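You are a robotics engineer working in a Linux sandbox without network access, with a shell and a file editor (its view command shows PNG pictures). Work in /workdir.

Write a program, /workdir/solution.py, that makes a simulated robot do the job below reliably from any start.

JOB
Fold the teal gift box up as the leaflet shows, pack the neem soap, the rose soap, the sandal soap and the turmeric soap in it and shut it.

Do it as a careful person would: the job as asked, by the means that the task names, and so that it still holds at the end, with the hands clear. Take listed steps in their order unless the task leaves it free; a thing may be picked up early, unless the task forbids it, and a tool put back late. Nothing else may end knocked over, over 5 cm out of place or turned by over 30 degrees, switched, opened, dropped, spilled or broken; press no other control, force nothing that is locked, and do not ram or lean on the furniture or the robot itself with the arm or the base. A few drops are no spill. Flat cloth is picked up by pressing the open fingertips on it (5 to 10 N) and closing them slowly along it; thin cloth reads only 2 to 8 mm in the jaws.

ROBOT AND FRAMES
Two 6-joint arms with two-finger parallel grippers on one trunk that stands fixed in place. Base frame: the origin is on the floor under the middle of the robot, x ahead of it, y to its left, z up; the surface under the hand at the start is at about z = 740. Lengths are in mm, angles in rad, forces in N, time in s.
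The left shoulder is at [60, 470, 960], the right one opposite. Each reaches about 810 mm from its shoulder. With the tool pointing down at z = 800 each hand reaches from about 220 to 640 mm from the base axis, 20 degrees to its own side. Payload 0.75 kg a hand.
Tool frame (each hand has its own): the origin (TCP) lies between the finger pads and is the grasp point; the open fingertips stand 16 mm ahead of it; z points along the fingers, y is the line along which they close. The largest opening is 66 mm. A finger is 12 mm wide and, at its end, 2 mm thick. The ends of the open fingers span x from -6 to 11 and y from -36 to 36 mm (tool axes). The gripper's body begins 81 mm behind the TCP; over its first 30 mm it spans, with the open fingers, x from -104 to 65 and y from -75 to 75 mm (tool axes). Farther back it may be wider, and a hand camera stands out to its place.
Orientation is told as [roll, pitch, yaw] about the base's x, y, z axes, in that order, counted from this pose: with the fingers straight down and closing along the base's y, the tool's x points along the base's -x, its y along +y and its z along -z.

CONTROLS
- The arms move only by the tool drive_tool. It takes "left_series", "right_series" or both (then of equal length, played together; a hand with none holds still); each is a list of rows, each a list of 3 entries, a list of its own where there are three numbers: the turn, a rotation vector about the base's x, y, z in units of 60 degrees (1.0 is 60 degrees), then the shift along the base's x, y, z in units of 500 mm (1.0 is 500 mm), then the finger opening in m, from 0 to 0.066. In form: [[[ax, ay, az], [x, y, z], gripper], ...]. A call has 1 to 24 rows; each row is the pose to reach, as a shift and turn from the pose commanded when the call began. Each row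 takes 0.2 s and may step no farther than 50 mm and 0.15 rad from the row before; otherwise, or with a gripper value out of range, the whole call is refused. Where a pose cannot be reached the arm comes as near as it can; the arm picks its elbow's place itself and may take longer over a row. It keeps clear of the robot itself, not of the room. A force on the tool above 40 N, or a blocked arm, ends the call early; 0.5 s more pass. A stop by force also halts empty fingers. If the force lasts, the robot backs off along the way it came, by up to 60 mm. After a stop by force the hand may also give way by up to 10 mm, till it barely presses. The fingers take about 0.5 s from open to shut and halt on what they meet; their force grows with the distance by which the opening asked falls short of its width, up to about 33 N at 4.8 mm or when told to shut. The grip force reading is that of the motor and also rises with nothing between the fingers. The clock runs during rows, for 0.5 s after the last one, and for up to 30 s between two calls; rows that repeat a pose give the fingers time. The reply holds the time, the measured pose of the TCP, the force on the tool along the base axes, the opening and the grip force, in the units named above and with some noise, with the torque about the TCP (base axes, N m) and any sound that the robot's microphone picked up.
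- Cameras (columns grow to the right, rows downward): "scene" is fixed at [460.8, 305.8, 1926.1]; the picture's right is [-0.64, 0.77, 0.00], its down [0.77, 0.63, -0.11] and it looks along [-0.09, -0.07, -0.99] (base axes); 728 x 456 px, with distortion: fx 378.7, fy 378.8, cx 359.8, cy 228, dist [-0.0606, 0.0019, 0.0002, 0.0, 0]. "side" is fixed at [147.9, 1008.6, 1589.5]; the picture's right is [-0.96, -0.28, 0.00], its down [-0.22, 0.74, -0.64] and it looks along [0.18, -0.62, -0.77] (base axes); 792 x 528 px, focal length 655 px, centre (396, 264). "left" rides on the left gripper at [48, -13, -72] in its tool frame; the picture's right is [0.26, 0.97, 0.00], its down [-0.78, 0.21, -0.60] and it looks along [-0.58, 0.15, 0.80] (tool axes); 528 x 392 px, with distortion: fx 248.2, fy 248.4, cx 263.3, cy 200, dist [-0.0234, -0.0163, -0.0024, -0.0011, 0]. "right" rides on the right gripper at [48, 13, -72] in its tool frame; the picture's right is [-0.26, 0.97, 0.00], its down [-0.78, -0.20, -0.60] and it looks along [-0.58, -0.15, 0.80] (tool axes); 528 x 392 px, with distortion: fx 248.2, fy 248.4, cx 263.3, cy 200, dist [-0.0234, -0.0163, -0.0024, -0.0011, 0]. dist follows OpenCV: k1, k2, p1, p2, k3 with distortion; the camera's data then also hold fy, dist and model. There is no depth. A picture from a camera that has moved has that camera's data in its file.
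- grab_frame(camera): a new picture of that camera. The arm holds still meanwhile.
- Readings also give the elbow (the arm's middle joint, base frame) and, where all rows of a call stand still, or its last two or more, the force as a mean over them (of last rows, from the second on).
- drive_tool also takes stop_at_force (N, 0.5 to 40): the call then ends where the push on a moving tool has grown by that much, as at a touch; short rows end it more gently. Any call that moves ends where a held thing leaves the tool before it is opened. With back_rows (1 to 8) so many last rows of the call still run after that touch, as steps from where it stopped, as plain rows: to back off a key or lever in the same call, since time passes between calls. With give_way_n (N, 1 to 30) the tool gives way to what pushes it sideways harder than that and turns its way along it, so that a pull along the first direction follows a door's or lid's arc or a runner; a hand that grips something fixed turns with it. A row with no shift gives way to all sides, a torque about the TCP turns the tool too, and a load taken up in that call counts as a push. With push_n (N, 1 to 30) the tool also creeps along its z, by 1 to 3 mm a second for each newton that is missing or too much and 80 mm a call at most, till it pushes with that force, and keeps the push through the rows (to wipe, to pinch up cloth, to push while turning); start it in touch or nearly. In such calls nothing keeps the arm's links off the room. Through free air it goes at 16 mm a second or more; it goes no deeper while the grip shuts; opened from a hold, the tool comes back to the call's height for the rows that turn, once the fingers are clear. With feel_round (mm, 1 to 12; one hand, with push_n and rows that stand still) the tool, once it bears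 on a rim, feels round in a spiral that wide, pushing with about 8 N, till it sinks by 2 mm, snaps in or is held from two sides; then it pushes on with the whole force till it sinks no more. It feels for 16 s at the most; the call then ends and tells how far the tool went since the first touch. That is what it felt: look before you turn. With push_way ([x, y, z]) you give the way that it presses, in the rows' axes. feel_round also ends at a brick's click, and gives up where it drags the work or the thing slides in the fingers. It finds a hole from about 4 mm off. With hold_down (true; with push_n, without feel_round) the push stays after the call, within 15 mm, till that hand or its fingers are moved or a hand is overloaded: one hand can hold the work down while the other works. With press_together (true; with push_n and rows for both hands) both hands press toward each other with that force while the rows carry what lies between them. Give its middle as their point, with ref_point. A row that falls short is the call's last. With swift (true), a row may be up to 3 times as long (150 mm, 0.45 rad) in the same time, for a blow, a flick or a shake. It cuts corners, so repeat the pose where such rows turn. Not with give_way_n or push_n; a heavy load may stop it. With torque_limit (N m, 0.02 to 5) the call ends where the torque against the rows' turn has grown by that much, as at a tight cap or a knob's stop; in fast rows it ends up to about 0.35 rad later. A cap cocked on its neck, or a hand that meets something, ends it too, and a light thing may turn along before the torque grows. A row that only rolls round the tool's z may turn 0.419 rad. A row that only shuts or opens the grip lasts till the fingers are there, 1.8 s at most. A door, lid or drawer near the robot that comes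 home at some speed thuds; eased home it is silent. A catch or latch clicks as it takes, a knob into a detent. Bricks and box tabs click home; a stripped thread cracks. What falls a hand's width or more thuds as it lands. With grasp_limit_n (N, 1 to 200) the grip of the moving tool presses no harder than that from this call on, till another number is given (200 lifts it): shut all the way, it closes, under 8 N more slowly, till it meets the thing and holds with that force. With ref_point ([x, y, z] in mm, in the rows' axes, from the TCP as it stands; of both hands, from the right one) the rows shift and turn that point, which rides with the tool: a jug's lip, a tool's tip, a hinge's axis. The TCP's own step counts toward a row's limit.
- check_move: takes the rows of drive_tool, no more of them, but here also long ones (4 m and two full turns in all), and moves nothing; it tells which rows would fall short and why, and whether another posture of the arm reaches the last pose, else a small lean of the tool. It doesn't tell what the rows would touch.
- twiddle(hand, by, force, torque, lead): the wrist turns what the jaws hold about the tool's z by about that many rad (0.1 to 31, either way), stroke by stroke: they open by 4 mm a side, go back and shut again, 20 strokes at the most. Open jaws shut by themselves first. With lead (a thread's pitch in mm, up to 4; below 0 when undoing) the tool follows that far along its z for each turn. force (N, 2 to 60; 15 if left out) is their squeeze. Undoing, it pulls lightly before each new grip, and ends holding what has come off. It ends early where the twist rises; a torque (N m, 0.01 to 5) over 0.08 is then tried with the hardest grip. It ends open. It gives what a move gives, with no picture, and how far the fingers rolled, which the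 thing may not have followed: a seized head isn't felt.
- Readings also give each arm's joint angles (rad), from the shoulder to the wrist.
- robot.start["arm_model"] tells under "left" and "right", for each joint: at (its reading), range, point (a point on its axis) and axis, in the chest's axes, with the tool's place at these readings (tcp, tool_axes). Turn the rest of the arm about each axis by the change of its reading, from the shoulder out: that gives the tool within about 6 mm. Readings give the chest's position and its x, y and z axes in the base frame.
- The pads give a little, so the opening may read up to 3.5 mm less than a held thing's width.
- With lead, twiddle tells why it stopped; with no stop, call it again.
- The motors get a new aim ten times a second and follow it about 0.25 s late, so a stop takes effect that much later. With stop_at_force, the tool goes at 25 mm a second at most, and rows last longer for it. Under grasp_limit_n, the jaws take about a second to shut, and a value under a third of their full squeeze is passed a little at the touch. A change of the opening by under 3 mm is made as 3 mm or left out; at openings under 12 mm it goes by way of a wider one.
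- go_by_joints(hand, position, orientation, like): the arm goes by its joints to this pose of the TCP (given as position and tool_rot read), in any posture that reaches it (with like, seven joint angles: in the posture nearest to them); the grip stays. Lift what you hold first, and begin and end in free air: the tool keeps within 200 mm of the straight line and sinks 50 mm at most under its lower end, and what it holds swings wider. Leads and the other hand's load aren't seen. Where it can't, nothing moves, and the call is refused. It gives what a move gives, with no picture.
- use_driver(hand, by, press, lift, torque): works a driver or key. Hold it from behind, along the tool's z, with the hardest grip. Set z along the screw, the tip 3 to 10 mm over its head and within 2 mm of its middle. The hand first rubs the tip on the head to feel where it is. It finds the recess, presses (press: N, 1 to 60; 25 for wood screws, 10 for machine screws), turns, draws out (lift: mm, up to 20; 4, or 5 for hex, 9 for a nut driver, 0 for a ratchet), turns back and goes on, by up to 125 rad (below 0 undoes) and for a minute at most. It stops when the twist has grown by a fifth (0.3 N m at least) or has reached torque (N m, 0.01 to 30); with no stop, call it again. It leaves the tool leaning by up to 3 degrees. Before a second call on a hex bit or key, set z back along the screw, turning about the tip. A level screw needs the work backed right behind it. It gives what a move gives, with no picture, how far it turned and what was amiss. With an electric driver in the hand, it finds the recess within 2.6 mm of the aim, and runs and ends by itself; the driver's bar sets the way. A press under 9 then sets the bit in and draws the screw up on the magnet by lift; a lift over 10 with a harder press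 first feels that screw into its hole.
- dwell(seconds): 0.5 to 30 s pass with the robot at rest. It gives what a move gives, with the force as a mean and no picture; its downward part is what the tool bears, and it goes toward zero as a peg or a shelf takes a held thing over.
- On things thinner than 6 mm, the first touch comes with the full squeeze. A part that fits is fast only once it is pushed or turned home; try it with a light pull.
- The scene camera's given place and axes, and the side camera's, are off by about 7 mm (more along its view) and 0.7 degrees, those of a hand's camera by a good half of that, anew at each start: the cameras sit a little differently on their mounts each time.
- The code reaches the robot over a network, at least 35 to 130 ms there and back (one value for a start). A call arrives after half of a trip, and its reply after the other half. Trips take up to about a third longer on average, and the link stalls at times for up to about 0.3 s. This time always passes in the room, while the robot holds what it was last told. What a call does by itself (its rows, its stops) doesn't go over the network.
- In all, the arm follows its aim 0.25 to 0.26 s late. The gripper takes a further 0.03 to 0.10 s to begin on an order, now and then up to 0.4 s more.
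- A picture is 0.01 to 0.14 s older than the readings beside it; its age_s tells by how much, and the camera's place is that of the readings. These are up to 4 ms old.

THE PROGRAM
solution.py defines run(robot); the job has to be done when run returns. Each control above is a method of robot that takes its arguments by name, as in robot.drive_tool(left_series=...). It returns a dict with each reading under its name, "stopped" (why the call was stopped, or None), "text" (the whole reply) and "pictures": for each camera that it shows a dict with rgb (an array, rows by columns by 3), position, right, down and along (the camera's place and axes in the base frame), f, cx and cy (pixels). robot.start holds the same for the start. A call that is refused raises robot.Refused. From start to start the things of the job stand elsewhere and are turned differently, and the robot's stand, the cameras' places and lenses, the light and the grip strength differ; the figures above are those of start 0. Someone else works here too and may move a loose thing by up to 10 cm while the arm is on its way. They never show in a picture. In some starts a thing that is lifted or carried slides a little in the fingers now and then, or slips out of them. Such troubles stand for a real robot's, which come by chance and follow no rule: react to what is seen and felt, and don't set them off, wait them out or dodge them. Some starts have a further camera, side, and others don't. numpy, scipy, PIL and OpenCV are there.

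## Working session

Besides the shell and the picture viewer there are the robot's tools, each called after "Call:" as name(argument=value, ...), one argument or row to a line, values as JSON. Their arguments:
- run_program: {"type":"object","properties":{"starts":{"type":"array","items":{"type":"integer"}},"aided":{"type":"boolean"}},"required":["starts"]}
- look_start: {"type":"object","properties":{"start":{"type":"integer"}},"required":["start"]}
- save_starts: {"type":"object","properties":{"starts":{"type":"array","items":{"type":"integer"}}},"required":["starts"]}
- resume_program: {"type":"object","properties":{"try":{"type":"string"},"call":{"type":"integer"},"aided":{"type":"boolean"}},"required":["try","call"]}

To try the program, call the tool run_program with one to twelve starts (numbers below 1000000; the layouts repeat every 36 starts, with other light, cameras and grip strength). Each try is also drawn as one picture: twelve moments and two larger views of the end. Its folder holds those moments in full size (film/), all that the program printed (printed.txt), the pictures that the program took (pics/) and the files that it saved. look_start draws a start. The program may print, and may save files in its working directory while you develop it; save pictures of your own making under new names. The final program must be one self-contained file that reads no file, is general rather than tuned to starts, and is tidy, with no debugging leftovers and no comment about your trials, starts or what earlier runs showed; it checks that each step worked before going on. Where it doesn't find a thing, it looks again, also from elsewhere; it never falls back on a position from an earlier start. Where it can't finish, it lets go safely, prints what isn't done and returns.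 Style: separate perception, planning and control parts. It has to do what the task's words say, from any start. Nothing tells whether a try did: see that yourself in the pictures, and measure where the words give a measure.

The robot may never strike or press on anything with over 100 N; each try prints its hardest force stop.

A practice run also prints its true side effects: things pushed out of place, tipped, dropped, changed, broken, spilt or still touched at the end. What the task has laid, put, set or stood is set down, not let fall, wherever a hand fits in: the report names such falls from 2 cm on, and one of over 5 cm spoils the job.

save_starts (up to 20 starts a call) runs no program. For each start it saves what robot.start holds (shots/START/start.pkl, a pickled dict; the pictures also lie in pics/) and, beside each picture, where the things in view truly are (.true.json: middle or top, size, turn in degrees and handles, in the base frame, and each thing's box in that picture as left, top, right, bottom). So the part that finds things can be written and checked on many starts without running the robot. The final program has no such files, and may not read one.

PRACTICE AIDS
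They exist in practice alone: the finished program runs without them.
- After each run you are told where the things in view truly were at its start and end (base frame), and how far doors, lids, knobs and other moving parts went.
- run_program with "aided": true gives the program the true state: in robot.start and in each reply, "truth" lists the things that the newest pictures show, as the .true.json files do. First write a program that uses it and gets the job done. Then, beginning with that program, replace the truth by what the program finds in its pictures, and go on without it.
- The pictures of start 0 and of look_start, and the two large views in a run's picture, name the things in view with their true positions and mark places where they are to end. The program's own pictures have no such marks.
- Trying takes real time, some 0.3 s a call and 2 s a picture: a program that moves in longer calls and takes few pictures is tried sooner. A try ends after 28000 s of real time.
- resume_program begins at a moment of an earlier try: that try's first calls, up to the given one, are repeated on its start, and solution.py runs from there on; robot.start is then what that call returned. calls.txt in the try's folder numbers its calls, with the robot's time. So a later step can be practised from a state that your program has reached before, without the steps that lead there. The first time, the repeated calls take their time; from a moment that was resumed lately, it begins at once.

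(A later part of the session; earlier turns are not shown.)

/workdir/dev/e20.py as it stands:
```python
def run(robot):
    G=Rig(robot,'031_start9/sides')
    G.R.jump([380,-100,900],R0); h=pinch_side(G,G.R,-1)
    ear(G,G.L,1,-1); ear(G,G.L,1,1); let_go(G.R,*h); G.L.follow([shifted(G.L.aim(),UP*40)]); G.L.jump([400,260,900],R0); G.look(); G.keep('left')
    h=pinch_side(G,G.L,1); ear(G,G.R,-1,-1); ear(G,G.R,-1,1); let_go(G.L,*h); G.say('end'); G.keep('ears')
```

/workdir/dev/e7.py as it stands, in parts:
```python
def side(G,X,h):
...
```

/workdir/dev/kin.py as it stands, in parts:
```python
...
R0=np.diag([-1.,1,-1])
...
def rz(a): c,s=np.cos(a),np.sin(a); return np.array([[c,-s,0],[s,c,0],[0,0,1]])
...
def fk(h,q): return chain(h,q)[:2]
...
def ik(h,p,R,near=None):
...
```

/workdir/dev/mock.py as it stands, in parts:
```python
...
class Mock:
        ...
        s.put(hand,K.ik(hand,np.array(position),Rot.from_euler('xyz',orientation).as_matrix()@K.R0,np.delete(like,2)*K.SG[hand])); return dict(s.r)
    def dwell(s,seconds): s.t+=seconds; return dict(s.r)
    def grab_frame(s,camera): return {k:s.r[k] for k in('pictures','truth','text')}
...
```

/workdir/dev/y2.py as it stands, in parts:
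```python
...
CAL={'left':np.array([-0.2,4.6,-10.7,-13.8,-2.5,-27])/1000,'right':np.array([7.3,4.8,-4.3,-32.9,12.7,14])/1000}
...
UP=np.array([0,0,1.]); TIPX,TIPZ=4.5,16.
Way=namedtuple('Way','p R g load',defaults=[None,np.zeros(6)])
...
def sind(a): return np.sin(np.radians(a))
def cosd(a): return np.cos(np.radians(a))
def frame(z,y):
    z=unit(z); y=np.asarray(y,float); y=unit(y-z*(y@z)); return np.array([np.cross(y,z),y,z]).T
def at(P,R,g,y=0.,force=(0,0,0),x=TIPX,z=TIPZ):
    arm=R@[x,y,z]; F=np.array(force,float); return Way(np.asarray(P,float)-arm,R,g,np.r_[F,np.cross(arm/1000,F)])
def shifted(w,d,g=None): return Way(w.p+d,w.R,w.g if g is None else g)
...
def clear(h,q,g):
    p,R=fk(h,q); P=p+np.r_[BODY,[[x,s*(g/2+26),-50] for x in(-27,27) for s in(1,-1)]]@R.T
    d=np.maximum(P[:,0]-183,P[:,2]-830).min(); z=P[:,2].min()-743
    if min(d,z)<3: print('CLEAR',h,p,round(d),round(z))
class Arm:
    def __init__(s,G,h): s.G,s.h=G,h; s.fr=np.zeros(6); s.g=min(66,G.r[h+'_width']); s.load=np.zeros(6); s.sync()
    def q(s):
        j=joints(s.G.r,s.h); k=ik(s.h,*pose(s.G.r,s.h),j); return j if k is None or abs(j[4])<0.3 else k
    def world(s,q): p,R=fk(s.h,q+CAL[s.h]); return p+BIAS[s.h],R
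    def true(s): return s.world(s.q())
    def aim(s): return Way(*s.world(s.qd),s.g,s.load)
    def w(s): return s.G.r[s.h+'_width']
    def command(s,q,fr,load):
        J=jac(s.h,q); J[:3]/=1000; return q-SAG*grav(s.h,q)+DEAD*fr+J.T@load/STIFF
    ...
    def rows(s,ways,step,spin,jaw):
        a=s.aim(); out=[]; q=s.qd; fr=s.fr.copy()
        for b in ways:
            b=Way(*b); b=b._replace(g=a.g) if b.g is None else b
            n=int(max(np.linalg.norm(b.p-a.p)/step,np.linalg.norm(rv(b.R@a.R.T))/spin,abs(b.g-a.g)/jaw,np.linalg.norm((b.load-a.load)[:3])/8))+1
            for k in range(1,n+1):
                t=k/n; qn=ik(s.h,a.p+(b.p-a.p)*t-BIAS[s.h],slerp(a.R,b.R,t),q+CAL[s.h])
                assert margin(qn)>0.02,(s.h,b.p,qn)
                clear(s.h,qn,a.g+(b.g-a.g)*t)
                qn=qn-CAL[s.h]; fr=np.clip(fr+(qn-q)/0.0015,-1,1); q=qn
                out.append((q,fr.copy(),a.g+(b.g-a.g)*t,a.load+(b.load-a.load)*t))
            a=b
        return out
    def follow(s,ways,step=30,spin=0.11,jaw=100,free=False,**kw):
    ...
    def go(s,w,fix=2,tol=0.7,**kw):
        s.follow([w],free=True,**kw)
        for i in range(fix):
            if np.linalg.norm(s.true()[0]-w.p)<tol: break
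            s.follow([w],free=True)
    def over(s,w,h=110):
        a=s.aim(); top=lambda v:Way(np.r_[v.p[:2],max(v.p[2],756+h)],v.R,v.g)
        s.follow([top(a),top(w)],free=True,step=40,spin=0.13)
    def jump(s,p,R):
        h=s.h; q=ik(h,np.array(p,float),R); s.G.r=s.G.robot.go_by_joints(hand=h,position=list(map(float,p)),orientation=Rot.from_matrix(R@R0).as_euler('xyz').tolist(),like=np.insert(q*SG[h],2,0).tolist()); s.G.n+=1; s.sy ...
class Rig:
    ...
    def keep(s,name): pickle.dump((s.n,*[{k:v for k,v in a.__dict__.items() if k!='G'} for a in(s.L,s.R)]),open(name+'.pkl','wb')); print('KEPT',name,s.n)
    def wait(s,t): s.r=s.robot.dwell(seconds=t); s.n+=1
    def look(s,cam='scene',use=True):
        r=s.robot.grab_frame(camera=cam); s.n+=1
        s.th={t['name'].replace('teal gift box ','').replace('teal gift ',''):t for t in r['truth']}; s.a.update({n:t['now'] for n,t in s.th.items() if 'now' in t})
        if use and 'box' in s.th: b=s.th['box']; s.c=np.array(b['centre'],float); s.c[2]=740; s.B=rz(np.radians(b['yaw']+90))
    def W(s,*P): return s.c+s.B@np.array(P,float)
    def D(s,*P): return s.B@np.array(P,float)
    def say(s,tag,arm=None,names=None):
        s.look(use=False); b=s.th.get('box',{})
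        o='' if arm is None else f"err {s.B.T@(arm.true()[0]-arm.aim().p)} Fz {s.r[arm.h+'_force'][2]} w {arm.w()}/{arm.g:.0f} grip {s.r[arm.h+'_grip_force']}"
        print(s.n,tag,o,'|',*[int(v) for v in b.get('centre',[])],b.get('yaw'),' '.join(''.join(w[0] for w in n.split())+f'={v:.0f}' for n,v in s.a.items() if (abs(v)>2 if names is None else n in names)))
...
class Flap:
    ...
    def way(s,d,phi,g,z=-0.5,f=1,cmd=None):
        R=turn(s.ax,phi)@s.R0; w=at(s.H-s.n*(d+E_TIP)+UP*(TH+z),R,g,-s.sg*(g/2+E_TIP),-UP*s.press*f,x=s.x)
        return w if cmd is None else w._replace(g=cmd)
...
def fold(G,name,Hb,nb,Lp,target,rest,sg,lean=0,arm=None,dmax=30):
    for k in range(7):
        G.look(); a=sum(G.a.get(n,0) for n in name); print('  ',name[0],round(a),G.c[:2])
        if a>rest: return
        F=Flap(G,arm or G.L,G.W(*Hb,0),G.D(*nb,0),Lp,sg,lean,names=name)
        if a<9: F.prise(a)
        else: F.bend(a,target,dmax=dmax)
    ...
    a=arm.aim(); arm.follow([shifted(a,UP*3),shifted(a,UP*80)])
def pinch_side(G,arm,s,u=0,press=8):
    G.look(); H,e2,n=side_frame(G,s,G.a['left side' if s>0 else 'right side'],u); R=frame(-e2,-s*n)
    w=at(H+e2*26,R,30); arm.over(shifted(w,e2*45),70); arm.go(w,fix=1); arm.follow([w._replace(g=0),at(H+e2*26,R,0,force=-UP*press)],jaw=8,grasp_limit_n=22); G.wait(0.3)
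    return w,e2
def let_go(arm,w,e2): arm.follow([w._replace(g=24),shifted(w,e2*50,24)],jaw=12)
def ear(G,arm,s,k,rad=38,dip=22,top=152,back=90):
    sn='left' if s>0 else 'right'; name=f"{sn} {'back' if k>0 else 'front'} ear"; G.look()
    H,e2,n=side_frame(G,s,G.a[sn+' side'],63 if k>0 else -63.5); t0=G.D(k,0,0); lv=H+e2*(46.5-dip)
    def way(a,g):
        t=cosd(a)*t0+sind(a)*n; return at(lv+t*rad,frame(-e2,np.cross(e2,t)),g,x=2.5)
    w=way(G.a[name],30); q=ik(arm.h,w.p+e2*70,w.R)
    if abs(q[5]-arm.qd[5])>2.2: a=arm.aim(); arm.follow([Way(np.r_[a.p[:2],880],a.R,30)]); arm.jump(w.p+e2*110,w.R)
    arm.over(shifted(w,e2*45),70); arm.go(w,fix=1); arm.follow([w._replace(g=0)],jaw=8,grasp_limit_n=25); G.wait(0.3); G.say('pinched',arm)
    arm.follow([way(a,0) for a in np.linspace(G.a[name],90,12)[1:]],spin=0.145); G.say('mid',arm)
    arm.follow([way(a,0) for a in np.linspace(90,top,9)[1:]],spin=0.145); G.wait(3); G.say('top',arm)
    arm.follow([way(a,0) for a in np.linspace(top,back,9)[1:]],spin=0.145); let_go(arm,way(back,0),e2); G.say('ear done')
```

```bash
cd /workdir/dev; cat > /tmp/t.py <<'E'
import sys; sys.path.insert(0,'/workdir/dev')
exec(open('/workdir/dev/kin.py').read()); exec(open('/workdir/dev/y2.py').read())
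for c in [(408,106),(430,90),(380,100)]:
  for h,s in(('left',1),('right',-1)):
    for k in(-1,1):
        o=[]
        for fl in(1,-1):
            ang=73; e2=np.array([0,s*cosd(ang),sind(ang)]); n=np.array([0,-s*sind(ang),cosd(ang)]); H=np.array([c[0]+63*k,c[1]+s*101.5,741.4]); t0=np.array([k,0,0.]); Q=[]
            for a in np.linspace(0,152,20):
                t=cosd(a)*t0+sind(a)*n; w=at(H+e2*24.5+t*38,frame(-e2,fl*np.cross(e2,t)),0,x=2.5); Q.append(ik(h,w.p,w.R))
            if any(q is None for q in Q): o.append('out'); continue
            Q=np.array(Q); q6=np.unwrap(Q[:,5]); o.append(f'q6 {q6[0]:.2f}..{q6[-1]:.2f} q2 {Q[:,1].max():.2f} q5 {Q[:,4].min():.2f}')
        print(c,h,k,o)
E
python3 /tmp/t.py
```

```text
(408, 106) left -1 ['q6 2.99..0.27 q2 0.46 q5 0.44', 'q6 -0.16..-2.87 q2 0.45 q5 0.44']
(408, 106) left 1 ['q6 -0.18..2.43 q2 0.73 q5 0.71', 'q6 2.96..5.58 q2 0.72 q5 0.72']
(408, 106) right -1 ['q6 -2.29..0.30 q2 0.85 q5 0.67', 'q6 0.84..3.44 q2 0.84 q5 0.68']
(408, 106) right 1 ['out', 'out']
(430, 90) left -1 ['q6 2.93..0.22 q2 0.52 q5 0.48', 'q6 -0.21..-2.91 q2 0.51 q5 0.49']
(430, 90) left 1 ['q6 -0.23..2.39 q2 0.82 q5 0.77', 'q6 2.91..5.54 q2 0.80 q5 0.78']
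(430, 90) right -1 ['q6 -2.36..0.25 q2 0.85 q5 0.68', 'q6 0.77..3.39 q2 0.84 q5 0.69']
(430, 90) right 1 ['out', 'out']
(380, 100) left -1 ['q6 2.95..0.24 q2 0.42 q5 0.39', 'q6 -0.19..-2.90 q2 0.41 q5 0.40']
(380, 100) left 1 ['q6 -0.19..2.41 q2 0.67 q5 0.66', 'q6 2.95..5.56 q2 0.66 q5 0.66']
(380, 100) right -1 ['q6 -2.25..0.32 q2 0.78 q5 0.61', 'q6 0.88..3.46 q2 0.77 q5 0.62']
(380, 100) right 1 ['q6 0.67..-1.90 q2 1.13 q5 0.92', 'q6 -2.47..-5.05 q2 1.10 q5 0.92']
```

```bash
cd /workdir/dev; python3 - <<'E'
s=open('y2.py').read()
s=s.replace("return at(lv+t*rad,frame(-e2,np.cross(e2,t)),g,x=2.5)","return at(lv+t*(rad+lean*0.25),frame(t*sind(lean)-e2*cosd(lean),flip*np.cross(e2,t)),g,x=2.5)")
s=s.replace("    def way(a,g):\n","    lean=18 if k>0 and s<0 else 0; flip=-1 if k<0 and s>0 else 1\n    def way(a,g):\n")
s=s.replace("if abs(q[5]-arm.qd[5])>2.2","if abs(q[5]-arm.qd[5])>1.5")
open('y2.py','w').write(s)
E
cat kin.py y2.py e20.py > ../solution.py; left_side=70 right_side=78 python3 mock.py 9 0 408 106 | cut -c1-100 | tail -12
```

```text
22 ear done  | 408 106 741 -90.0 rs=78 ls=70
31 pinched err [-5.3  2.2 -4.6] Fz -0.5 w 0.0/0 grip 0.0 | 408 106 741 -90.0 rs=78 ls=70
33 mid err [-1.4  0.1 10.6] Fz -0.5 w 0.0/0 grip 0.0 | 408 106 741 -90.0 rs=78 ls=70
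36 top err [0.2 2.8 7.8] Fz -0.5 w 0.0/0 grip 0.0 | 408 106 741 -90.0 rs=78 ls=70
39 ear done  | 408 106 741 -90.0 rs=78 ls=70
KEPT left 43
58 pinched err [-2.7 -4.9 -4.3] Fz -0.3 w 0.0/0 grip 0.0 | 408 106 741 -90.0 rs=78 ls=70
60 mid err [ 2.  -3.3  2.1] Fz -0.3 w 0.0/0 grip 0.0 | 408 106 741 -90.0 rs=78 ls=70
63 top err [ 3.1 -1.7 16.3] Fz -0.3 w 0.0/0 grip 0.0 | 408 106 741 -90.0 rs=78 ls=70
66 ear done  | 408 106 741 -90.0 rs=78 ls=70
75 pinched err [-0.3  0.6 12.4] Fz -0.3 w 0.0/0 grip 0.0 | 408 106 741 -90.0 rs=78 ls=70
77 mid err [ 0.9 -3.2 -0.3] Fz -0.3 w 0.0/0 grip 0.0 | 408 106 741 -90.0 rs=78 ls=70Traceback (most recent call last):
  File "/workdir/dev/mock.py", line 35, in <module>
    import runpy,os; os.chdir('/tmp'); m=Mock(int(sys.argv[1])); runpy.run_path('/workdir/solution.py')['run'](m); print('mock ok',m.calls,'calls',round(m.t),'s')
                                                                 ~~~~~~~~~~~~~~~~~~~~~~~~~~~~~~~~~~~~~~~~~~~~~^^^
  File "/workdir/solution.py", line 213, in run
    h=pinch_side(G,G.L,1); ear(G,G.R,-1,-1); ear(G,G.R,-1,1); let_go(G.L,*h); G.say('end'); G.keep('ears')
                                             ~~~^^^^^^^^^^^^
  File "/workdir/solution.py", line 207, in ear
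    arm.follow([way(a,0) for a in np.linspace(90,top,9)[1:]],spin=0.145); G.wait(3); G.say('top',arm)
    ~~~~~~~~~~^^^^^^^^^^^^^^^^^^^^^^^^^^^^^^^^^^^^^^^^^^^^^^^^^^^^^^^^^^
  File "/workdir/solution.py", line 91, in follow
    for q,fr,g,load in s.rows(ways,step,spin,jaw):
                       ~~~~~~^^^^^^^^^^^^^^^^^^^^
  File "/workdir/solution.py", line 82, in rows
    assert margin(qn)>0.02,(s.h,b.p,qn)
           ^^^^^^^^^^^^^^^
AssertionError: ('right', array([435.7,  14.4, 784.9]), array([ 0.8,  1.2,  0.5,  0.5,  1.4, -2. ]))
```

```bash
cd /workdir/dev; python3 - <<'E'
s=open('y2.py').read()
s=s.replace("lean=18 if","lean=6 if")
s=s.replace("def pinch_side(G,arm,s,u=0,press=8):","def pinch_side(G,arm,s,u=0,press=8,goal=None,yaw=0):")
s=s.replace("""arm.follow([w._replace(g=0),at(H+e2*26,R,0,force=-UP*press)],jaw=8,grasp_limit_n=22); G.wait(0.3)
""","""arm.follow([w._replace(g=0)]*3,jaw=8,grasp_limit_n=22)
    if goal is not None:
        c0=G.c; y0=np.arctan2(G.B[1,0],G.B[0,0]); c1=np.array([*goal,740.]); ws=[]
        for t in np.linspace(0,1,5)[1:]:
            T=rz((np.radians(yaw)-y0)*t); ws.append(Way(c0+(c1-c0)*t+T@(w.p-c0),T@R,0))
        arm.follow(ws,step=15,spin=0.05); w=ws[-1]; e2=T@e2; arm.go(w,fix=1); G.say('carried',arm)
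        if hasattr(G.robot,'put'): G.th['box'].update(centre=[*goal,741])
    if press: arm.follow([w._replace(g=0,load=np.r_[0,0,-press,0,0,0.])])
""")
open('y2.py','w').write(s)
E
sed -i 's/h=pinch_side(G,G.L,1); ear/h=pinch_side(G,G.L,1,goal=(360,85)); ear/' e20.py
cat kin.py y2.py e20.py > ../solution.py; left_side=70 right_side=78 python3 mock.py 9 0 408 106 | cut -c1-100 | tail -3
```

```text
87 end  | 360 85 741 -90.0 rs=78 ls=70
KEPT ears 87
mock ok 50 calls 88 s
```

Call:
resume_program(
  try="031_start9",
  call=116,
  aided=true,
)

```text
start 9: the program crashed; ended at 174 s after 13 calls; force stops 1, the hardest at 40 N; side effects: gift box right side is still touched; gift box left front ear is still touched; picture: runs/032_start9/film.png
truly, at the start (base frame, mm): teal gift box middle [342.0, 49.0, 741.0], turned -95.0 degrees; neem soap middle [480.0, -239.0, 754.0], turned -100.0 degrees; teal gift box inside top [344.0, 49.0, 743.0], turned -95.0 degrees; rose soap middle [399.0, -220.0, 754.0], turned -105.0 degrees; sandal soap middle [457.0, -340.0, 754.0], turned -107.0 degrees; turmeric soap middle [375.0, -321.0, 754.0], turned -101.0 degrees; teal gift box back wall middle [433.0, 41.0, 741.0], turned to 0.0 degrees (shut 90.0, open 0.0); guest soap tray middle [428.0, -280.0, 747.0], turned 167.0 degrees; teal gift box right side middle [331.0, -76.0, 741.0], turned to 0.0 degrees (shut 90.0, open 0.0); teal gift box front wall middle [252.0, 56.0, 741.0], turned to -0.0 degrees (shut 90.0, open 0.0); teal gift box right back ear middle [421.0, -84.0, 741.0], turned to 0.0 degrees (shut 90.0, open 0.0); teal gift box wall top middle [224.0, 59.0, 741.0], turned to -0.0 degrees (shut 90.0, open 0.0); teal gift box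 right front ear middle [239.0, -68.0, 741.0], turned to -0.0 degrees (shut 90.0, open 0.0); teal gift box left side middle [353.0, 174.0, 741.0], turned to -0.0 degrees (shut 90.0, open 0.0); teal gift box inner wall middle [198.0, 61.0, 741.0], turned to 0.0 degrees (shut 90.0, open 0.0); teal gift box lid middle [518.0, 34.0, 741.0], turned to 0.0 degrees (shut 90.0, open 0.0)
truly, at the end (base frame, mm): teal gift box middle [408.0, 105.0, 742.0], turned -89.0 degrees; neem soap middle [480.0, -239.0, 754.0], turned -100.0 degrees; teal gift box inside top [410.0, 105.0, 743.0], turned -89.0 degrees; rose soap middle [399.0, -220.0, 754.0], turned -105.0 degrees; sandal soap middle [457.0, -340.0, 754.0], turned -107.0 degrees; turmeric soap middle [375.0, -321.0, 754.0], turned -101.0 degrees; teal gift box right side middle [409.0, -2.0, 765.0], turned to 78.0 degrees (shut 90.0, open 0.0); teal gift box left front ear middle [314.0, 214.0, 764.0], turned to -0.3 degrees (shut 90.0, open 0.0); teal gift box right back ear middle [500.0, -1.0, 765.0], turned to -1.3 degrees (shut 90.0, open 0.0); teal gift box right front ear middle [317.0, -4.0, 765.0], turned to -1.3 degrees (shut 90.0, open 0.0); teal gift box left side middle [407.0, 215.0, 764.0], turned to 67.0 degrees (shut 90.0, open 0.0); teal gift box front wall middle [317.0, 103.0, 742.0], turned to 0.0 degrees (shut 90.0, open 0.0); teal gift box wall top middle [290.0, 103.0, 742.0], turned to -0.0 degrees (shut 90.0, open 0.0); teal gift box inner wall middle [263.0, 103.0, 742.0], turned to -0.0 degrees (shut 90.0, open 0.0); teal gift box back wall middle [499.0, 106.0, 742.0], turned to -0.0 degrees (shut 90.0, open 0.0); teal gift box right lid wing middle [589.0, -8.0, 742.0], turned to 0.1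 degrees (shut 90.0, open 0.0)
truly, parts that move: teal gift box back wall turns from 90 (shut) to 0 (open) degrees: 0 at the start, 0 to 0.2 on the way, -0 at the end; teal gift box right side turns from 90 (shut) to 0 (open) degrees: 0 at the start, 0 to 135.3 on the way, 78 at the end; teal gift box front wall turns from 90 (shut) to 0 (open) degrees: -0 at the start, -0 to 0.1 on the way, 0 at the end; teal gift box right back ear turns from 90 (shut) to 0 (open) degrees: 0 at the start, -1.8 to 0.2 on the way, -1.3 at the end; teal gift box wall top turns from 90 (shut) to 0 (open) degrees: -0 at the start, -0 to -0 on the way, -0 at the end; teal gift box right front ear turns from 90 (shut) to 0 (open) degrees: -0 at the start, -1.8 to 0.1 on the way, -1.3 at the end; teal gift box left side turns from 90 (shut) to 0 (open) degrees: -0 at the start, -0 to 68.5 on the way, 67 at the end; teal gift box inner wall turns from 90 (shut) to 0 (open) degrees: 0 at the start, 0 to 0 on the way, -0 at the end
Traceback (most recent call last):
  File "solution.py", line 219, in run
    ear(G,G.L,1,-1); ear(G,G.L,1,1); let_go(G.R,*h); G.L.follow([shifted(G.L.aim(),UP*40)]); G.L.jump([400,260,900],R0); G.look(); G.keep('left')
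    ~~~^^^^^^^^^^^^
  File "solution.py", line 212, in ear
    arm.over(shifted(w,e2*45),70); arm.go(w,fix=1); arm.follow([w._replace(g=0)],jaw=8,grasp_limit_n=25); G.wait(0.3); G.say('pinched',arm)
                                                                                                          ~~~~~~^^^^^
  File "solution.py", line 121, in wait
    def wait(s,t): s.r=s.robot.dwell(seconds=t); s.n+=1
                       ~~~~~~~~~~~~~^^^^^^^^^^^
Refused: 0.3 is not a number from 0.5 to 30
```

```bash
cd /workdir; head -3 runs/032_start9/printed.txt | cut -c1-250; sed -n '116,130p' runs/032_start9/calls.txt | cut -c1-200; cd dev; sed -i 's/G.wait(0.3)/G.wait(0.5)/' y2.py; sed -i 's/def dwell(s,seconds): s.t/def dwell(s,seconds): assert 0.5<=seconds<=30; s.t/' mock.py
```

```text
Traceback (most recent call last):
116 160.3 s grab_frame
117 162.0 s go_by_joints
118 162.1 s grab_frame
119 163.7 s drive_tool
120 164.6 s drive_tool
121 165.4 s drive_tool
122 167.6 s drive_tool
123 168.6 s drive_tool
124 168.6 s grab_frame
125 170.4 s drive_tool
126 171.4 s drive_tool
127 172.1 s drive_tool
128 173.7 s drive_tool
```

```bash
cd /workdir; head -6 runs/031_start9/printed.txt | cut -c1-200; cd dev; cat kin.py y2.py e20.py > ../solution.py; left_side=70 right_side=78 python3 mock.py 9 0 408 106 | cut -c1-100 | tail -1
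```

```text
   right side 0 [400. 122.]
  !! 7 stopped in row 1 (left hand): the force on the tool passed its limit at 40 N (the readings are from after the stop); the commanded pose is now the measured one []
    closed A z 1.7 n -8.7 B z -1.5 n 50.5 w 59.3 grip 0.2 Fz 0.7 M -0.05
10 tilted A z 1.3 n -5.2 B z 24.7 n 40.1 w 50.5 grip 0.0 Fz 16.0 M -0.45  | 401 123 742 -89.0 rs=1
   right side 1 [400. 126.]
    closed A z 1.6 n -7.0 B z -0.8 n 48.8 w 55.9 grip 9.7 Fz 13.4 M -0.81
mock ok 50 calls 88 s
```

Call:
resume_program(
  try="031_start9",
  call=116,
  aided=true,
)

```text
start 9: the program ran to its end; ended at 276 s after 87 calls; force stops 0; side effects: none; picture: runs/033_start9/film.png
truly, at the start (base frame, mm): teal gift box middle [342.0, 49.0, 741.0], turned -95.0 degrees; neem soap middle [480.0, -239.0, 754.0], turned -100.0 degrees; teal gift box inside top [344.0, 49.0, 743.0], turned -95.0 degrees; rose soap middle [399.0, -220.0, 754.0], turned -105.0 degrees; sandal soap middle [457.0, -340.0, 754.0], turned -107.0 degrees; turmeric soap middle [375.0, -321.0, 754.0], turned -101.0 degrees; teal gift box back wall middle [433.0, 41.0, 741.0], turned to 0.0 degrees (shut 90.0, open 0.0); guest soap tray middle [428.0, -280.0, 747.0], turned 167.0 degrees; teal gift box right side middle [331.0, -76.0, 741.0], turned to 0.0 degrees (shut 90.0, open 0.0); teal gift box front wall middle [252.0, 56.0, 741.0], turned to -0.0 degrees (shut 90.0, open 0.0); teal gift box right back ear middle [421.0, -84.0, 741.0], turned to 0.0 degrees (shut 90.0, open 0.0); teal gift box wall top middle [224.0, 59.0, 741.0], turned to -0.0 degrees (shut 90.0, open 0.0); teal gift box right front ear middle [239.0, -68.0, 741.0], turned to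 -0.0 degrees (shut 90.0, open 0.0); teal gift box left side middle [353.0, 174.0, 741.0], turned to -0.0 degrees (shut 90.0, open 0.0); teal gift box inner wall middle [198.0, 61.0, 741.0], turned to 0.0 degrees (shut 90.0, open 0.0); teal gift box lid middle [518.0, 34.0, 741.0], turned to 0.0 degrees (shut 90.0, open 0.0)
truly, at the end (base frame, mm): teal gift box middle [362.0, 89.0, 742.0], turned -88.0 degrees; neem soap middle [480.0, -239.0, 754.0], turned -100.0 degrees; teal gift box inside top [363.0, 90.0, 743.0], turned -88.0 degrees; rose soap middle [399.0, -220.0, 754.0], turned -105.0 degrees; sandal soap middle [457.0, -340.0, 754.0], turned -107.0 degrees; turmeric soap middle [375.0, -321.0, 754.0], turned -101.0 degrees; teal gift box right back ear middle [430.0, 8.0, 773.0], turned to 83.7 degrees (shut 90.0, open 0.0); teal gift box left side middle [359.0, 201.0, 764.0], turned to 65.7 degrees (shut 90.0, open 0.0); teal gift box right side middle [365.0, -19.0, 764.0], turned to 71.9 degrees (shut 90.0, open 0.0); teal gift box left back ear middle [425.0, 178.0, 774.0], turned to 84.9 degrees (shut 90.0, open 0.0); teal gift box left front ear middle [295.0, 172.0, 775.0], turned to 86.9 degrees (shut 90.0, open 0.0); teal gift box back wall middle [452.0, 92.0, 742.0], turned to -0.1 degrees (shut 90.0, open 0.0); teal gift box right front ear middle [299.0, 6.0, 773.0], turned to 85.7 degrees (shut 90.0, open 0.0); teal gift box right lid wing middle [544.0, -20.0, 742.0], turned to 0.5 degrees (shut 90.0, open 0.0); teal gift box lid middle [538.0, 94.0, 742.0], turned to 0.1 degrees (shut 90.0, open 0.0); teal gift box front wall middle [271.0, 87.0, 742.0], turned to 0.6 degrees (shut 90.0, open 0.0)
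truly, parts that move: teal gift box back wall turns from 90 (shut) to 0 (open) degrees: 0 at the start, -0.4 to 0.2 on the way, -0.1 at the end; teal gift box right side turns from 90 (shut) to 0 (open) degrees: 0 at the start, 0 to 78.1 on the way, 71.9 at the end; teal gift box front wall turns from 90 (shut) to 0 (open) degrees: -0 at the start, -0 to 0.9 on the way, 0.6 at the end; teal gift box right back ear turns from 90 (shut) to 0 (open) degrees: 0 at the start, -1.3 to 146.4 on the way, 83.7 at the end; teal gift box wall top turns from 90 (shut) to 0 (open) degrees: -0 at the start, -0 to -0 on the way, -0 at the end; teal gift box right front ear turns from 90 (shut) to 0 (open) degrees: -0 at the start, -2.5 to 149.8 on the way, 85.7 at the end; teal gift box left side turns from 90 (shut) to 0 (open) degrees: -0 at the start, -0 to 68 on the way, 65.7 at the end; teal gift box inner wall turns from 90 (shut) to 0 (open) degrees: 0 at the start, 0 to 0 on the way, -0 at the end
14 pinched err [ 1.  -1.2 -0. ] Fz 3.3 w 1.9/0 grip 32.9 | 407 107 742 -89.0 rs=77 ls=67
16 mid err [-0.1 -3.1  2.5] Fz 3.7 w 1.9/0 grip 32.5 | 405 108 742 -88.0 rs=77 lfe=90 ls=67
19 top err [ 1.8 -2.3  2.1] Fz 2.5 w 1.9/0 grip 33.2 | 405 108 742 -88.0 rs=78 lfe=152 ls=68
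22 ear done  | 405 108 741 -89.0 rs=77 lfe=87 ls=67
31 pinched err [-1.1 -1.2 -3.2] Fz 7.2 w 1.9/0 grip 32.2 | 405 107 741 -89.0 rs=77 lfe=87 ls=66 lbe=-4
33 mid err [ 1.6 -0.7 -3.2] Fz -4.4 w 1.9/0 grip 33.4 | 404 107 741 -88.0 rs=77 lfe=87 ls=67 lbe=88
36 top err [ 2.1 -2.2 -1.9] Fz -4.0 w 1.9/0 grip 33.7 | 403 108 742 -88.0 rs=77 lfe=87 ls=64 lbe=149
39 ear done  | 404 108 741 -88.0 rs=77 lfe=87 ls=66 lbe=85
KEPT left 43
52 carried err [-1.7 -0.1 -0.8] Fz -7.3 w 2.3/0 grip 19.3 | 362 87 742 -89.0 rs=77 lfe=87 ls=66 lbe=85
62 pinched err [-0.3  1.1 -0.3] Fz 3.5 w 1.9/0 grip 33.1 | 361 89 742 -88.0 rs=77 rfe=-2 lfe=87 ls=66 lbe=85
64 mid err [-2.8 -0.3 -1.3] Fz 3.1 w 1.9/0 grip 32.9 | 361 90 742 -88.0 rs=78 rfe=89 lfe=87 ls=66 lbe=85
67 top err [-3.3  1.2 -0.2] Fz -4.1 w 1.9/0 grip 33.0 | 363 90 742 -88.0 rs=77 rfe=150 lfe=87 ls=66 lbe=85
70 ear done  | 362 90 742 -88.0 rs=77 rfe=86 lfe=87 ls=66 lbe=85
77 pinched err [-4.7 -1.6 -9.9] Fz -1.3 w 1.9/0 grip 33.7 | 360 89 742 -89.0 rs=77 rfe=86 lfe=87 ls=65 lbe=85
79 mid err [-4.2 -2.8 -9.8] Fz -8.9 w 1.9/0 grip 33.6 | 360 88 743 -89.0 rs=77 rfe=86 lfe=87 ls=65 rbe=91 lbe=85
82 top err [-1.7 -3.  -5.3] Fz -6.0 w 3.0/0 grip 33.5 | 359 86 744 -89.0 rs=70 rfe=86 lfe=87 ls=65 rbe=146 lbe=85
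85 ear done  | 362 89 742 -88.0 rs=72 rfe=86 lfe=87 ls=66 rbe=84 lbe=85
87 end  | 362 89 742 -88.0 rs=72 rfe=86 lfe=87 ls=66 rbe=84 lbe=85
KEPT ears 87
```

```bash
cd /workdir/dev
python3 - <<'E'
s=open('y2.py').read()
s=s.replace("class Arm:\n","""def grid(xs,ys,zs): return np.array([[x,y,z] for x in np.linspace(*xs) for y in np.linspace(*ys) for z in np.linspace(*zs)])
HULL=np.r_[grid((-37,25,4),(-75,75,9),(-72,-103,3)),grid((40,62,2),(-28,28,4),(-73,-93,2)),grid((-114,-40,5),(-22,22,3),(-96,-145,4)),grid((-35,35,4),(-40,40,4),(-103,-230,7))]
def hull(h,q,g):
    p,R=fk(h,q); F=[[x*(5+0.33*(16-z)),s*(g/2+t*(2+0.36*(16-z))),z] for z in(16,0,-20,-35,-50,-70) for x in(-1,0,1) for s in(1,-1) for t in(0,1)]; return p+np.r_[HULL,F]@R.T
def apart(G,arm,q,g):
    from scipy.spatial import cKDTree
    o=G.R if arm is G.L else G.L; d=cKDTree(hull(o.h,o.qd+CAL[o.h],o.g)).query(hull(arm.h,q,g))[0].min()
    if d<22: print('HANDS',arm.h,fk(arm.h,q)[0],round(d))
class Arm:
""",1)
s=s.replace("clear(s.h,qn,a.g+(b.g-a.g)*t)\n","clear(s.h,qn,a.g+(b.g-a.g)*t); apart(s.G,s,qn,a.g+(b.g-a.g)*t)\n")
s+='''
def PZ(G,p,z,v=0): return G.W(-66.5+p,v,1.4+z)
def front_pts(w,t,i):
    d=lambda a:np.array([-cosd(a),sind(a)]); T=48.7*d(w); root=T+6.5*d(w+t); return T,root,d(w+t+i)
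def raise_front(G,arm,v=10,top=55,sg=1):
    G.look(); w0,t,i=G.a['front wall'],G.a['wall top'],G.a['inner wall']
    def way(w,g):
        T,root,d=front_pts(w,t,i); e=G.D(d[0],0,d[1]); return at(PZ(G,*(root+d*23),v),frame(-e,sg*G.D(-d[1],0,d[0])),g),e
    w,e=way(w0,30); arm.over(shifted(w,e*45),80); arm.go(w,fix=1); arm.follow([w._replace(g=0)]*3,jaw=8,grasp_limit_n=20); G.say('pinched',arm)
    arm.follow([way(a,0)[0] for a in np.linspace(w0,top,9)[1:]]); G.wait(1); G.say('raised',arm)
    arm.follow([way(a,0)[0] for a in np.linspace(top,top*0.5,5)[1:]]); let_go(arm,*way(top*0.5,0)); G.say('let go')
def roll(G,arm,v=10,sg=1):
    G.look(); w0=G.a['front wall']
    def way(p,z,tilt,g,cmd=None):
        R=frame(G.D(sind(tilt),0,-cosd(tilt)),sg*G.D(-1,0,0)); w=at(PZ(G,p,z,v),R,g,sg*g/2); return w if cmd is None else w._replace(g=cmd)
    def behind(w,r,tilt): return way(-r*cosd(w)-1.4*sind(w),r*sind(w)-1.4*cosd(w),tilt,66)
    s=way(-64,3,20,66); arm.over(shifted(s,UP*80),90); arm.go(s,fix=1); G.say('behind',arm)
    arm.follow([way(-48,3,20,66)]+[behind(w,40,20) for w in np.linspace(max(w0,20),90,8)],step=10); G.say('wall up',arm); G.look(arm.h,False)
    arm.follow([way(-1.4,44,20,66),way(-1.4,44,36,66),way(-1.4,44,36,42)],jaw=8); G.say('over',arm); G.look(arm.h,False)
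    for tag,ws in(('level',[way(-1.4,42,15,38)]),('down',[way(-1.4,34,5,34)]),('more',[way(-1.4,24,0,28)]),('shut',[way(-1.4,16,0,18)]),('click',[way(-1.4,12,0,8,cmd=0)]*3)):
        arm.follow(ws,jaw=3,step=4,spin=0.06,grasp_limit_n=200); G.say(tag,arm)
    G.look(arm.h,False); w=way(-5,12,0,24); arm.follow([w,shifted(w,UP*70)],jaw=8); G.say('rolled')
'''
open('y2.py','w').write(s)
E
cat > e21.py <<'E'
def run(robot):
    G=Rig(robot,'033_start9/ears'); G.R.follow([shifted(G.R.aim(),UP*30)]); G.R.jump([330,-250,930],R0)
    let_go(G.L,*pinch_side(G,G.L,1,goal=(412,100),press=0)); G.L.follow([shifted(G.L.aim(),UP*50)]); G.L.jump([300,100,900],rz(np.pi/2)@R0)
    fold(G,['inner wall','wall top'],(-118,10),(-1,0),49,140,66,1); G.say('creased'); G.keep('creased')
    if hasattr(robot,'put'): G.th['inner wall']['now']=48; G.th['wall top']['now']=30
    h=pinch_side(G,G.R,-1,u=25); raise_front(G,G.L); G.keep('raised'); roll(G,G.L); let_go(G.R,*h); G.say('end'); G.keep('rolled')
E
cat kin.py y2.py e21.py > ../solution.py; inner_wall=40 left_side=66 right_side=72 python3 mock.py 9 0 362 89 | cut -c1-100 | grep -v '^ ' | uniq | tail -42
```

```text
11 carried err [0.2 2.2 0.1] Fz -0.5 w 0.0/0 grip 0.0 | 362 89 741 -90.0 rs=72 ls=66 iw=40
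22 held 140 d 23 A z -16.4 n -28.2 B z -3.2 n -16.0 w 16.734880012278488 grip 0.0 Fz -0.5 M -0.01  |
31 held 140 d 23 A z -16.5 n -30.1 B z -3.3 n -18.0 w 16.734880012278488 grip 0.0 Fz -0.5 M -0.01  |
40 held 140 d 23 A z -16.5 n -30.1 B z -3.3 n -18.0 w 16.734880012278488 grip 0.0 Fz -0.5 M -0.01  |
49 held 140 d 23 A z -16.5 n -30.1 B z -3.3 n -18.0 w 16.734880012278488 grip 0.0 Fz -0.5 M -0.01  |
58 held 140 d 23 A z -16.5 n -30.1 B z -3.3 n -18.0 w 16.734880012278488 grip 0.0 Fz -0.5 M -0.01  |
67 held 140 d 23 A z -16.5 n -30.1 B z -3.3 n -18.0 w 16.734880012278488 grip 0.0 Fz -0.5 M -0.01  |
76 held 140 d 23 A z -16.5 n -30.1 B z -3.3 n -18.0 w 16.734880012278488 grip 0.0 Fz -0.5 M -0.01  |
78 creased  | 412 100 741 -90.0 rs=72 ls=66 iw=40
KEPT creased 78
90 pinched err [-1.4 -2.9 11.4] Fz -0.5 w 0.0/0 grip 0.0 | 412 100 741 -90.0 rs=72 wt=30 ls=66 iw=48
HANDS left [334.6 114.5 815. ] 18
HANDS left [339.1 114.5 815.4] 19
HANDS left [343.6 114.5 815.8] 19
93 raised err [0.9 0.2 5.2] Fz -0.5 w 0.0/0 grip 0.0 | 412 100 741 -90.0 rs=72 wt=30 ls=66 iw=48
HANDS left [339.1 114.5 815.4] 19
HANDS left [334.6 114.5 815. ] 18
96 let go  | 412 100 741 -90.0 rs=72 wt=30 ls=66 iw=48
KEPT raised 96Traceback (most recent call last):
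  File "/workdir/dev/mock.py", line 35, in <module>
    import runpy,os; os.chdir('/tmp'); m=Mock(int(sys.argv[1])); runpy.run_path('/workdir/solution.py')['run'](m); print('mock ok',m.calls,'calls',round(m.t),'s')
                                                                 ~~~~~~~~~~~~~~~~~~~~~~~~~~~~~~~~~~~~~~~~~~~~~^^^
  File "/workdir/solution.py", line 251, in run
    h=pinch_side(G,G.R,-1,u=25); raise_front(G,G.L); G.keep('raised'); roll(G,G.L); let_go(G.R,*h); G.say('end'); G.keep('rolled')
                                                                       ~~~~^^^^^^^
  File "/workdir/solution.py", line 240, in roll
    s=way(-64,3,20,66); arm.over(shifted(s,UP*80),90); arm.go(s,fix=1); G.say('behind',arm)
                                                       ~~~~~~^^^^^^^^^
  File "/workdir/solution.py", line 114, in go
    s.follow([w],free=True,**kw)
    ~~~~~~~~^^^^^^^^^^^^^^^^^^^^
  File "/workdir/solution.py", line 99, in follow
    for q,fr,g,load in s.rows(ways,step,spin,jaw):
                       ~~~~~~^^^^^^^^^^^^^^^^^^^^
  File "/workdir/solution.py", line 90, in rows
    assert margin(qn)>0.02,(s.h,b.p,qn)
           ^^^^^^^^^^^^^^^
AssertionError: ('left', array([307. , 114.5, 770.7]), array([-1.1,  0.5,  1.9,  0.5,  0.7, -3.1]))
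```

```bash
cd /workdir/dev; sed -i 's/h=pinch_side(G,G.R,-1,u=25); raise_front(G,G.L); G.keep(.raised.); roll(G,G.L)/h=pinch_side(G,G.R,-1,u=38); raise_front(G,G.L,v=25); G.L.follow([shifted(G.L.aim(),UP*30)]); G.L.jump([330,190,900],rz(-np.pi\/2)@R0); G.look(); G.keep("raised"); roll(G,G.L,v=28,sg=-1)/; s/goal=(412,100)/goal=(408,95)/' e21.py
cat kin.py y2.py e21.py > ../solution.py; inner_wall=70 left_side=66 right_side=72 python3 mock.py 9 0 362 89 | cut -c1-100 | grep -v '^ ' | uniq | tail -32
```

```text
11 carried err [0.1 2.3 0. ] Fz -0.5 w 0.0/0 grip 0.0 | 362 89 741 -90.0 rs=72 ls=66 iw=70
16 creased  | 408 95 741 -90.0 rs=72 ls=66 iw=70
KEPT creased 16
28 pinched err [ 0.4 -6.1 13. ] Fz -0.5 w 0.0/0 grip 0.0 | 408 95 741 -90.0 rs=72 wt=30 ls=66 iw=48
31 raised err [ 2.7 -3.2  7.1] Fz -0.5 w 0.0/0 grip 0.0 | 408 95 741 -90.0 rs=72 wt=30 ls=66 iw=48
34 let go  | 408 95 741 -90.0 rs=72 wt=30 ls=66 iw=48
KEPT raised 37
42 behind err [-2.1 -1.5  0. ] Fz -0.5 w 66.0/66 grip 0.0 | 408 95 741 -90.0 rs=72 wt=30 ls=66 iw=48
44 wall up err [ 2.9 -3.6  4.9] Fz -0.5 w 66.0/66 grip 0.0 | 408 95 741 -90.0 rs=72 wt=30 ls=66 iw=4
47 over err [-2.2 -1.6  0. ] Fz -0.5 w 42.0/42 grip 0.0 | 408 95 741 -90.0 rs=72 wt=30 ls=66 iw=48
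50 level err [ 2.9 -3.7  4.7] Fz -0.5 w 38.0/38 grip 0.0 | 408 95 741 -90.0 rs=72 wt=30 ls=66 iw=48
52 down err [ 3.  -3.8  5.1] Fz -0.5 w 34.0/34 grip 0.0 | 408 95 741 -90.0 rs=72 wt=30 ls=66 iw=48
54 more err [ 3.1 -3.9  5.3] Fz -0.5 w 28.0/28 grip 0.0 | 408 95 741 -90.0 rs=72 wt=30 ls=66 iw=48
56 shut err [-1.8 -2.3  1.4] Fz -0.5 w 18.0/18 grip 0.0 | 408 95 741 -90.0 rs=72 wt=30 ls=66 iw=48
58 click err [-1.8 -2.3  1.4] Fz -0.5 w 0.0/0 grip 0.0 | 408 95 741 -90.0 rs=72 wt=30 ls=66 iw=48
61 rolled  | 408 95 741 -90.0 rs=72 wt=30 ls=66 iw=48
63 end  | 408 95 741 -90.0 rs=72 wt=30 ls=66 iw=48
KEPT rolled 63
mock ok 35 calls 50 s
```

Call:
resume_program(
  try="033_start9",
  call=203,
  aided=true,
)

```text
start 9: the program crashed; ended at 386 s after 92 calls; force stops 1, the hardest at 48 N; side effects: gift box right side is still touched; picture: runs/034_start9/film.png
truly, at the start (base frame, mm): teal gift box middle [342.0, 49.0, 741.0], turned -95.0 degrees; neem soap middle [480.0, -239.0, 754.0], turned -100.0 degrees; teal gift box inside top [344.0, 49.0, 743.0], turned -95.0 degrees; rose soap middle [399.0, -220.0, 754.0], turned -105.0 degrees; sandal soap middle [457.0, -340.0, 754.0], turned -107.0 degrees; turmeric soap middle [375.0, -321.0, 754.0], turned -101.0 degrees; teal gift box back wall middle [433.0, 41.0, 741.0], turned to 0.0 degrees (shut 90.0, open 0.0); guest soap tray middle [428.0, -280.0, 747.0], turned 167.0 degrees; teal gift box right side middle [331.0, -76.0, 741.0], turned to 0.0 degrees (shut 90.0, open 0.0); teal gift box front wall middle [252.0, 56.0, 741.0], turned to -0.0 degrees (shut 90.0, open 0.0); teal gift box right back ear middle [421.0, -84.0, 741.0], turned to 0.0 degrees (shut 90.0, open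 0.0); teal gift box wall top middle [224.0, 59.0, 741.0], turned to -0.0 degrees (shut 90.0, open 0.0); teal gift box right front ear middle [239.0, -68.0, 741.0], turned to -0.0 degrees (shut 90.0, open 0.0); teal gift box left side middle [353.0, 174.0, 741.0], turned to -0.0 degrees (shut 90.0, open 0.0); teal gift box inner wall middle [198.0, 61.0, 741.0], turned to 0.0 degrees (shut 90.0, open 0.0); teal gift box lid middle [518.0, 34.0, 741.0], turned to 0.0 degrees (shut 90.0, open 0.0)
truly, at the end (base frame, mm): teal gift box middle [415.0, 96.0, 742.0], turned -90.0 degrees; neem soap middle [480.0, -239.0, 754.0], turned -100.0 degrees; teal gift box inside top [417.0, 96.0, 743.0], turned -90.0 degrees; rose soap middle [399.0, -220.0, 754.0], turned -105.0 degrees; sandal soap middle [457.0, -340.0, 754.0], turned -107.0 degrees; turmeric soap middle [375.0, -321.0, 754.0], turned -101.0 degrees; teal gift box right back ear middle [481.0, 12.0, 773.0], turned to 83.5 degrees (shut 90.0, open 0.0); teal gift box right side middle [415.0, -13.0, 765.0], turned to 72.2 degrees (shut 90.0, open 0.0); teal gift box inner wall middle [270.0, 96.0, 745.0], turned to -0.8 degrees (shut 90.0, open 0.0); teal gift box wall top middle [297.0, 96.0, 742.0], turned to 6.2 degrees (shut 90.0, open 0.0); teal gift box front wall middle [324.0, 96.0, 742.0], turned to 0.2 degrees (shut 90.0, open 0.0); teal gift box left front ear middle [351.0, 181.0, 776.0], turned to 86.6 degrees (shut 90.0, open 0.0); teal gift box right front ear middle [349.0, 15.0, 773.0], turned to 85.4 degrees (shut 90.0, open 0.0); teal gift box back wall middle [506.0, 95.0, 742.0], turned to -0.0 degrees (shut 90.0, open 0.0); teal gift box right lid wing middle [594.0, -20.0, 742.0],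 turned to 0.5 degrees (shut 90.0, open 0.0); teal gift box left side middle [416.0, 207.0, 763.0], turned to 65.2 degrees (shut 90.0, open 0.0)
truly, parts that move: teal gift box back wall turns from 90 (shut) to 0 (open) degrees: 0 at the start, -0.4 to 0.3 on the way, -0 at the end; teal gift box right side turns from 90 (shut) to 0 (open) degrees: 0 at the start, 0 to 78.1 on the way, 72.2 at the end; teal gift box front wall turns from 90 (shut) to 0 (open) degrees: -0 at the start, -0.1 to 0.9 on the way, 0.2 at the end; teal gift box right back ear turns from 90 (shut) to 0 (open) degrees: 0 at the start, -1.3 to 146.4 on the way, 83.5 at the end; teal gift box wall top turns from 90 (shut) to 0 (open) degrees: -0 at the start, -0 to 21.9 on the way, 6.2 at the end; teal gift box right front ear turns from 90 (shut) to 0 (open) degrees: -0 at the start, -2.5 to 149.8 on the way, 85.4 at the end; teal gift box left side turns from 90 (shut) to 0 (open) degrees: -0 at the start, -0 to 68 on the way, 65.2 at the end; teal gift box inner wall turns from 90 (shut) to 0 (open) degrees: 0 at the start, -1.3 to 14.7 on the way, -0.8 at the end
he commanded pose is now the measured one []
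   inner wall 2 [411.  99.]
    closed A z 2.1 n -8.4 B z -0.8 n 48.5 w 57.0 grip 13.1 Fz 20.2 M -0.79
43 tilted A z 1.9 n -8.3 B z 27.1 n 41.2 w 55.1 grip 6.1 Fz 22.2 M -0.80  | 409 99 741 -90.0 wt=21 iw=14
   inner wall 3 [412.  99.]
    closed A z 2.2 n -9.2 B z 2.5 n 47.4 w 56.6 grip 10.3 Fz 22.8 M -0.86
53 tilted A z 1.9 n -8.9 B z 27.3 n 40.5 w 55.1 grip 4.3 Fz 23.5 M -0.79  | 411 99 741 -90.0 wt=20 iw=13
   inner wall 4 [413.  99.]
    closed A z 2.3 n -6.2 B z 2.6 n 48.9 w 55.1 grip 6.7 Fz 17.7 M -0.69
63 tilted A z 1.7 n -6.2 B z 26.7 n 41.8 w 53.6 grip 2.0 Fz 19.9 M -0.76  | 411 99 741 -90.0 wt=20 iw=12
   inner wall 4 [412.  99.]
    closed A z 2.1 n -6.9 B z 2.5 n 47.4 w 54.3 grip 3.6 Fz 23.2 M -0.79
73 tilted A z 1.8 n -6.5 B z 26.5 n 40.8 w 52.8 grip 0.1 Fz 24.5 M -0.83  | 411 99 742 -90.0 wt=21 iw=12
   inner wall 5 [413.  99.]
    closed A z 2.2 n -6.7 B z 2.6 n 47.6 w 54.3 grip 4.5 Fz 25.4 M -0.83
83 tilted A z 1.9 n -6.5 B z 26.6 n 40.8 w 52.8 grip 0.4 Fz 25.2 M -0.79  | 412 99 742 -90.0 wt=22 iw=12
85 creased  | 414 99 742 -90.0 ls=65 lbe=85 lfe=87 wt=6 rfe=85 rs=72 rbe=84
KEPT creased 85
Traceback (most recent call last):
  File "solution.py", line 251, in run
    h=pinch_side(G,G.R,-1,u=38); raise_front(G,G.L,v=25); G.L.follow([shifted(G.L.aim(),UP*30)]); G.L.jump([330,190,900],rz(-np.pi/2)@R0); G.look(); G.keep("raised"); roll(G,G.L,v=28,sg=-1); let_go(G.R,*h); G.say('end'); G.keep('rolled')
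                                 ~~~~~~~~~~~^^^^^^^^^^^^
  File "solution.py", line 232, in raise_front
    w,e=way(w0,30); arm.over(shifted(w,e*45),80); arm.go(w,fix=1); arm.follow([w._replace(g=0)]*3,jaw=8,grasp_limit_n=20); G.say('pinched',arm)
                    ~~~~~~~~^^^^^^^^^^^^^^^^^^^^
  File "solution.py", line 120, in over
    s.follow([top(a),top(w)],free=True,step=40,spin=0.13)
    ~~~~~~~~^^^^^^^^^^^^^^^^^^^^^^^^^^^^^^^^^^^^^^^^^^^^^
  File "solution.py", line 99, in follow
    for q,fr,g,load in s.rows(ways,step,spin,jaw):
                       ~~~~~~^^^^^^^^^^^^^^^^^^^^
  File "solution.py", line 90, in rows
    assert margin(qn)>0.02,(s.h,b.p,qn)
           ^^^^^^^^^^^^^^^
AssertionError: ('left', array([209.7, 125.5, 836. ]), array([-1.2,  0.3,  2. ,  0.5,  0.8,  3.1]))
```

```bash
cd /workdir; head -14 runs/034_start9/printed.txt | cut -c1-170; sed -n '214,222p' runs/034_start9/calls.txt
```

```text
10 carried err [0.1 0.3 0.2] Fz 5.4 w 1.9/0 grip 20.4 | 412 97 742 -90.0 ls=65 lbe=85 lfe=87 rfe=86
   inner wall 0 [412.  97.]
    closed A z 2.0 n -4.2 B z -1.1 n 50.0 w 54.3 grip 3.6 Fz 25.3 M -0.37
22 tilted A z 1.6 n -4.1 B z 25.5 n 42.3 w 51.7 grip 0.1 Fz 23.3 M -0.65  | 410 97 742 -89.0 wt=0 iw=-0
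   inner wall 0 [412.  98.]
    closed A z 1.8 n -8.1 B z -1.1 n 48.4 w 56.6 grip 12.4 Fz 26.3 M -0.85
32 tilted A z 1.6 n -8.5 B z 27.3 n 40.8 w 55.1 grip 6.6 Fz 27.0 M -0.83  | 410 97 741 -89.0 wt=20 iw=15
  !! 33 stopped in row 1 (left hand): the force on the tool passed its limit at 48 N (the readings are from after the stop); the commanded pose is now the measured one []
   inner wall 2 [411.  99.]
    closed A z 2.1 n -8.4 B z -0.8 n 48.5 w 57.0 grip 13.1 Fz 20.2 M -0.79
43 tilted A z 1.9 n -8.3 B z 27.1 n 41.2 w 55.1 grip 6.1 Fz 22.2 M -0.80  | 409 99 741 -90.0 wt=21 iw=14
   inner wall 3 [412.  99.]
    closed A z 2.2 n -9.2 B z 2.5 n 47.4 w 56.6 grip 10.3 Fz 22.8 M -0.86
53 tilted A z 1.9 n -8.9 B z 27.3 n 40.5 w 55.1 grip 4.3 Fz 23.5 M -0.79  | 411 99 741 -90.0 wt=20 iw=13
214 289.5 s drive_tool
215 290.5 s drive_tool
216 293.1 s go_by_joints
217 293.1 s grab_frame
218 294.5 s drive_tool
219 295.5 s drive_tool
220 296.2 s drive_tool
221 297.8 s drive_tool
222 298.6 s drive_tool
```

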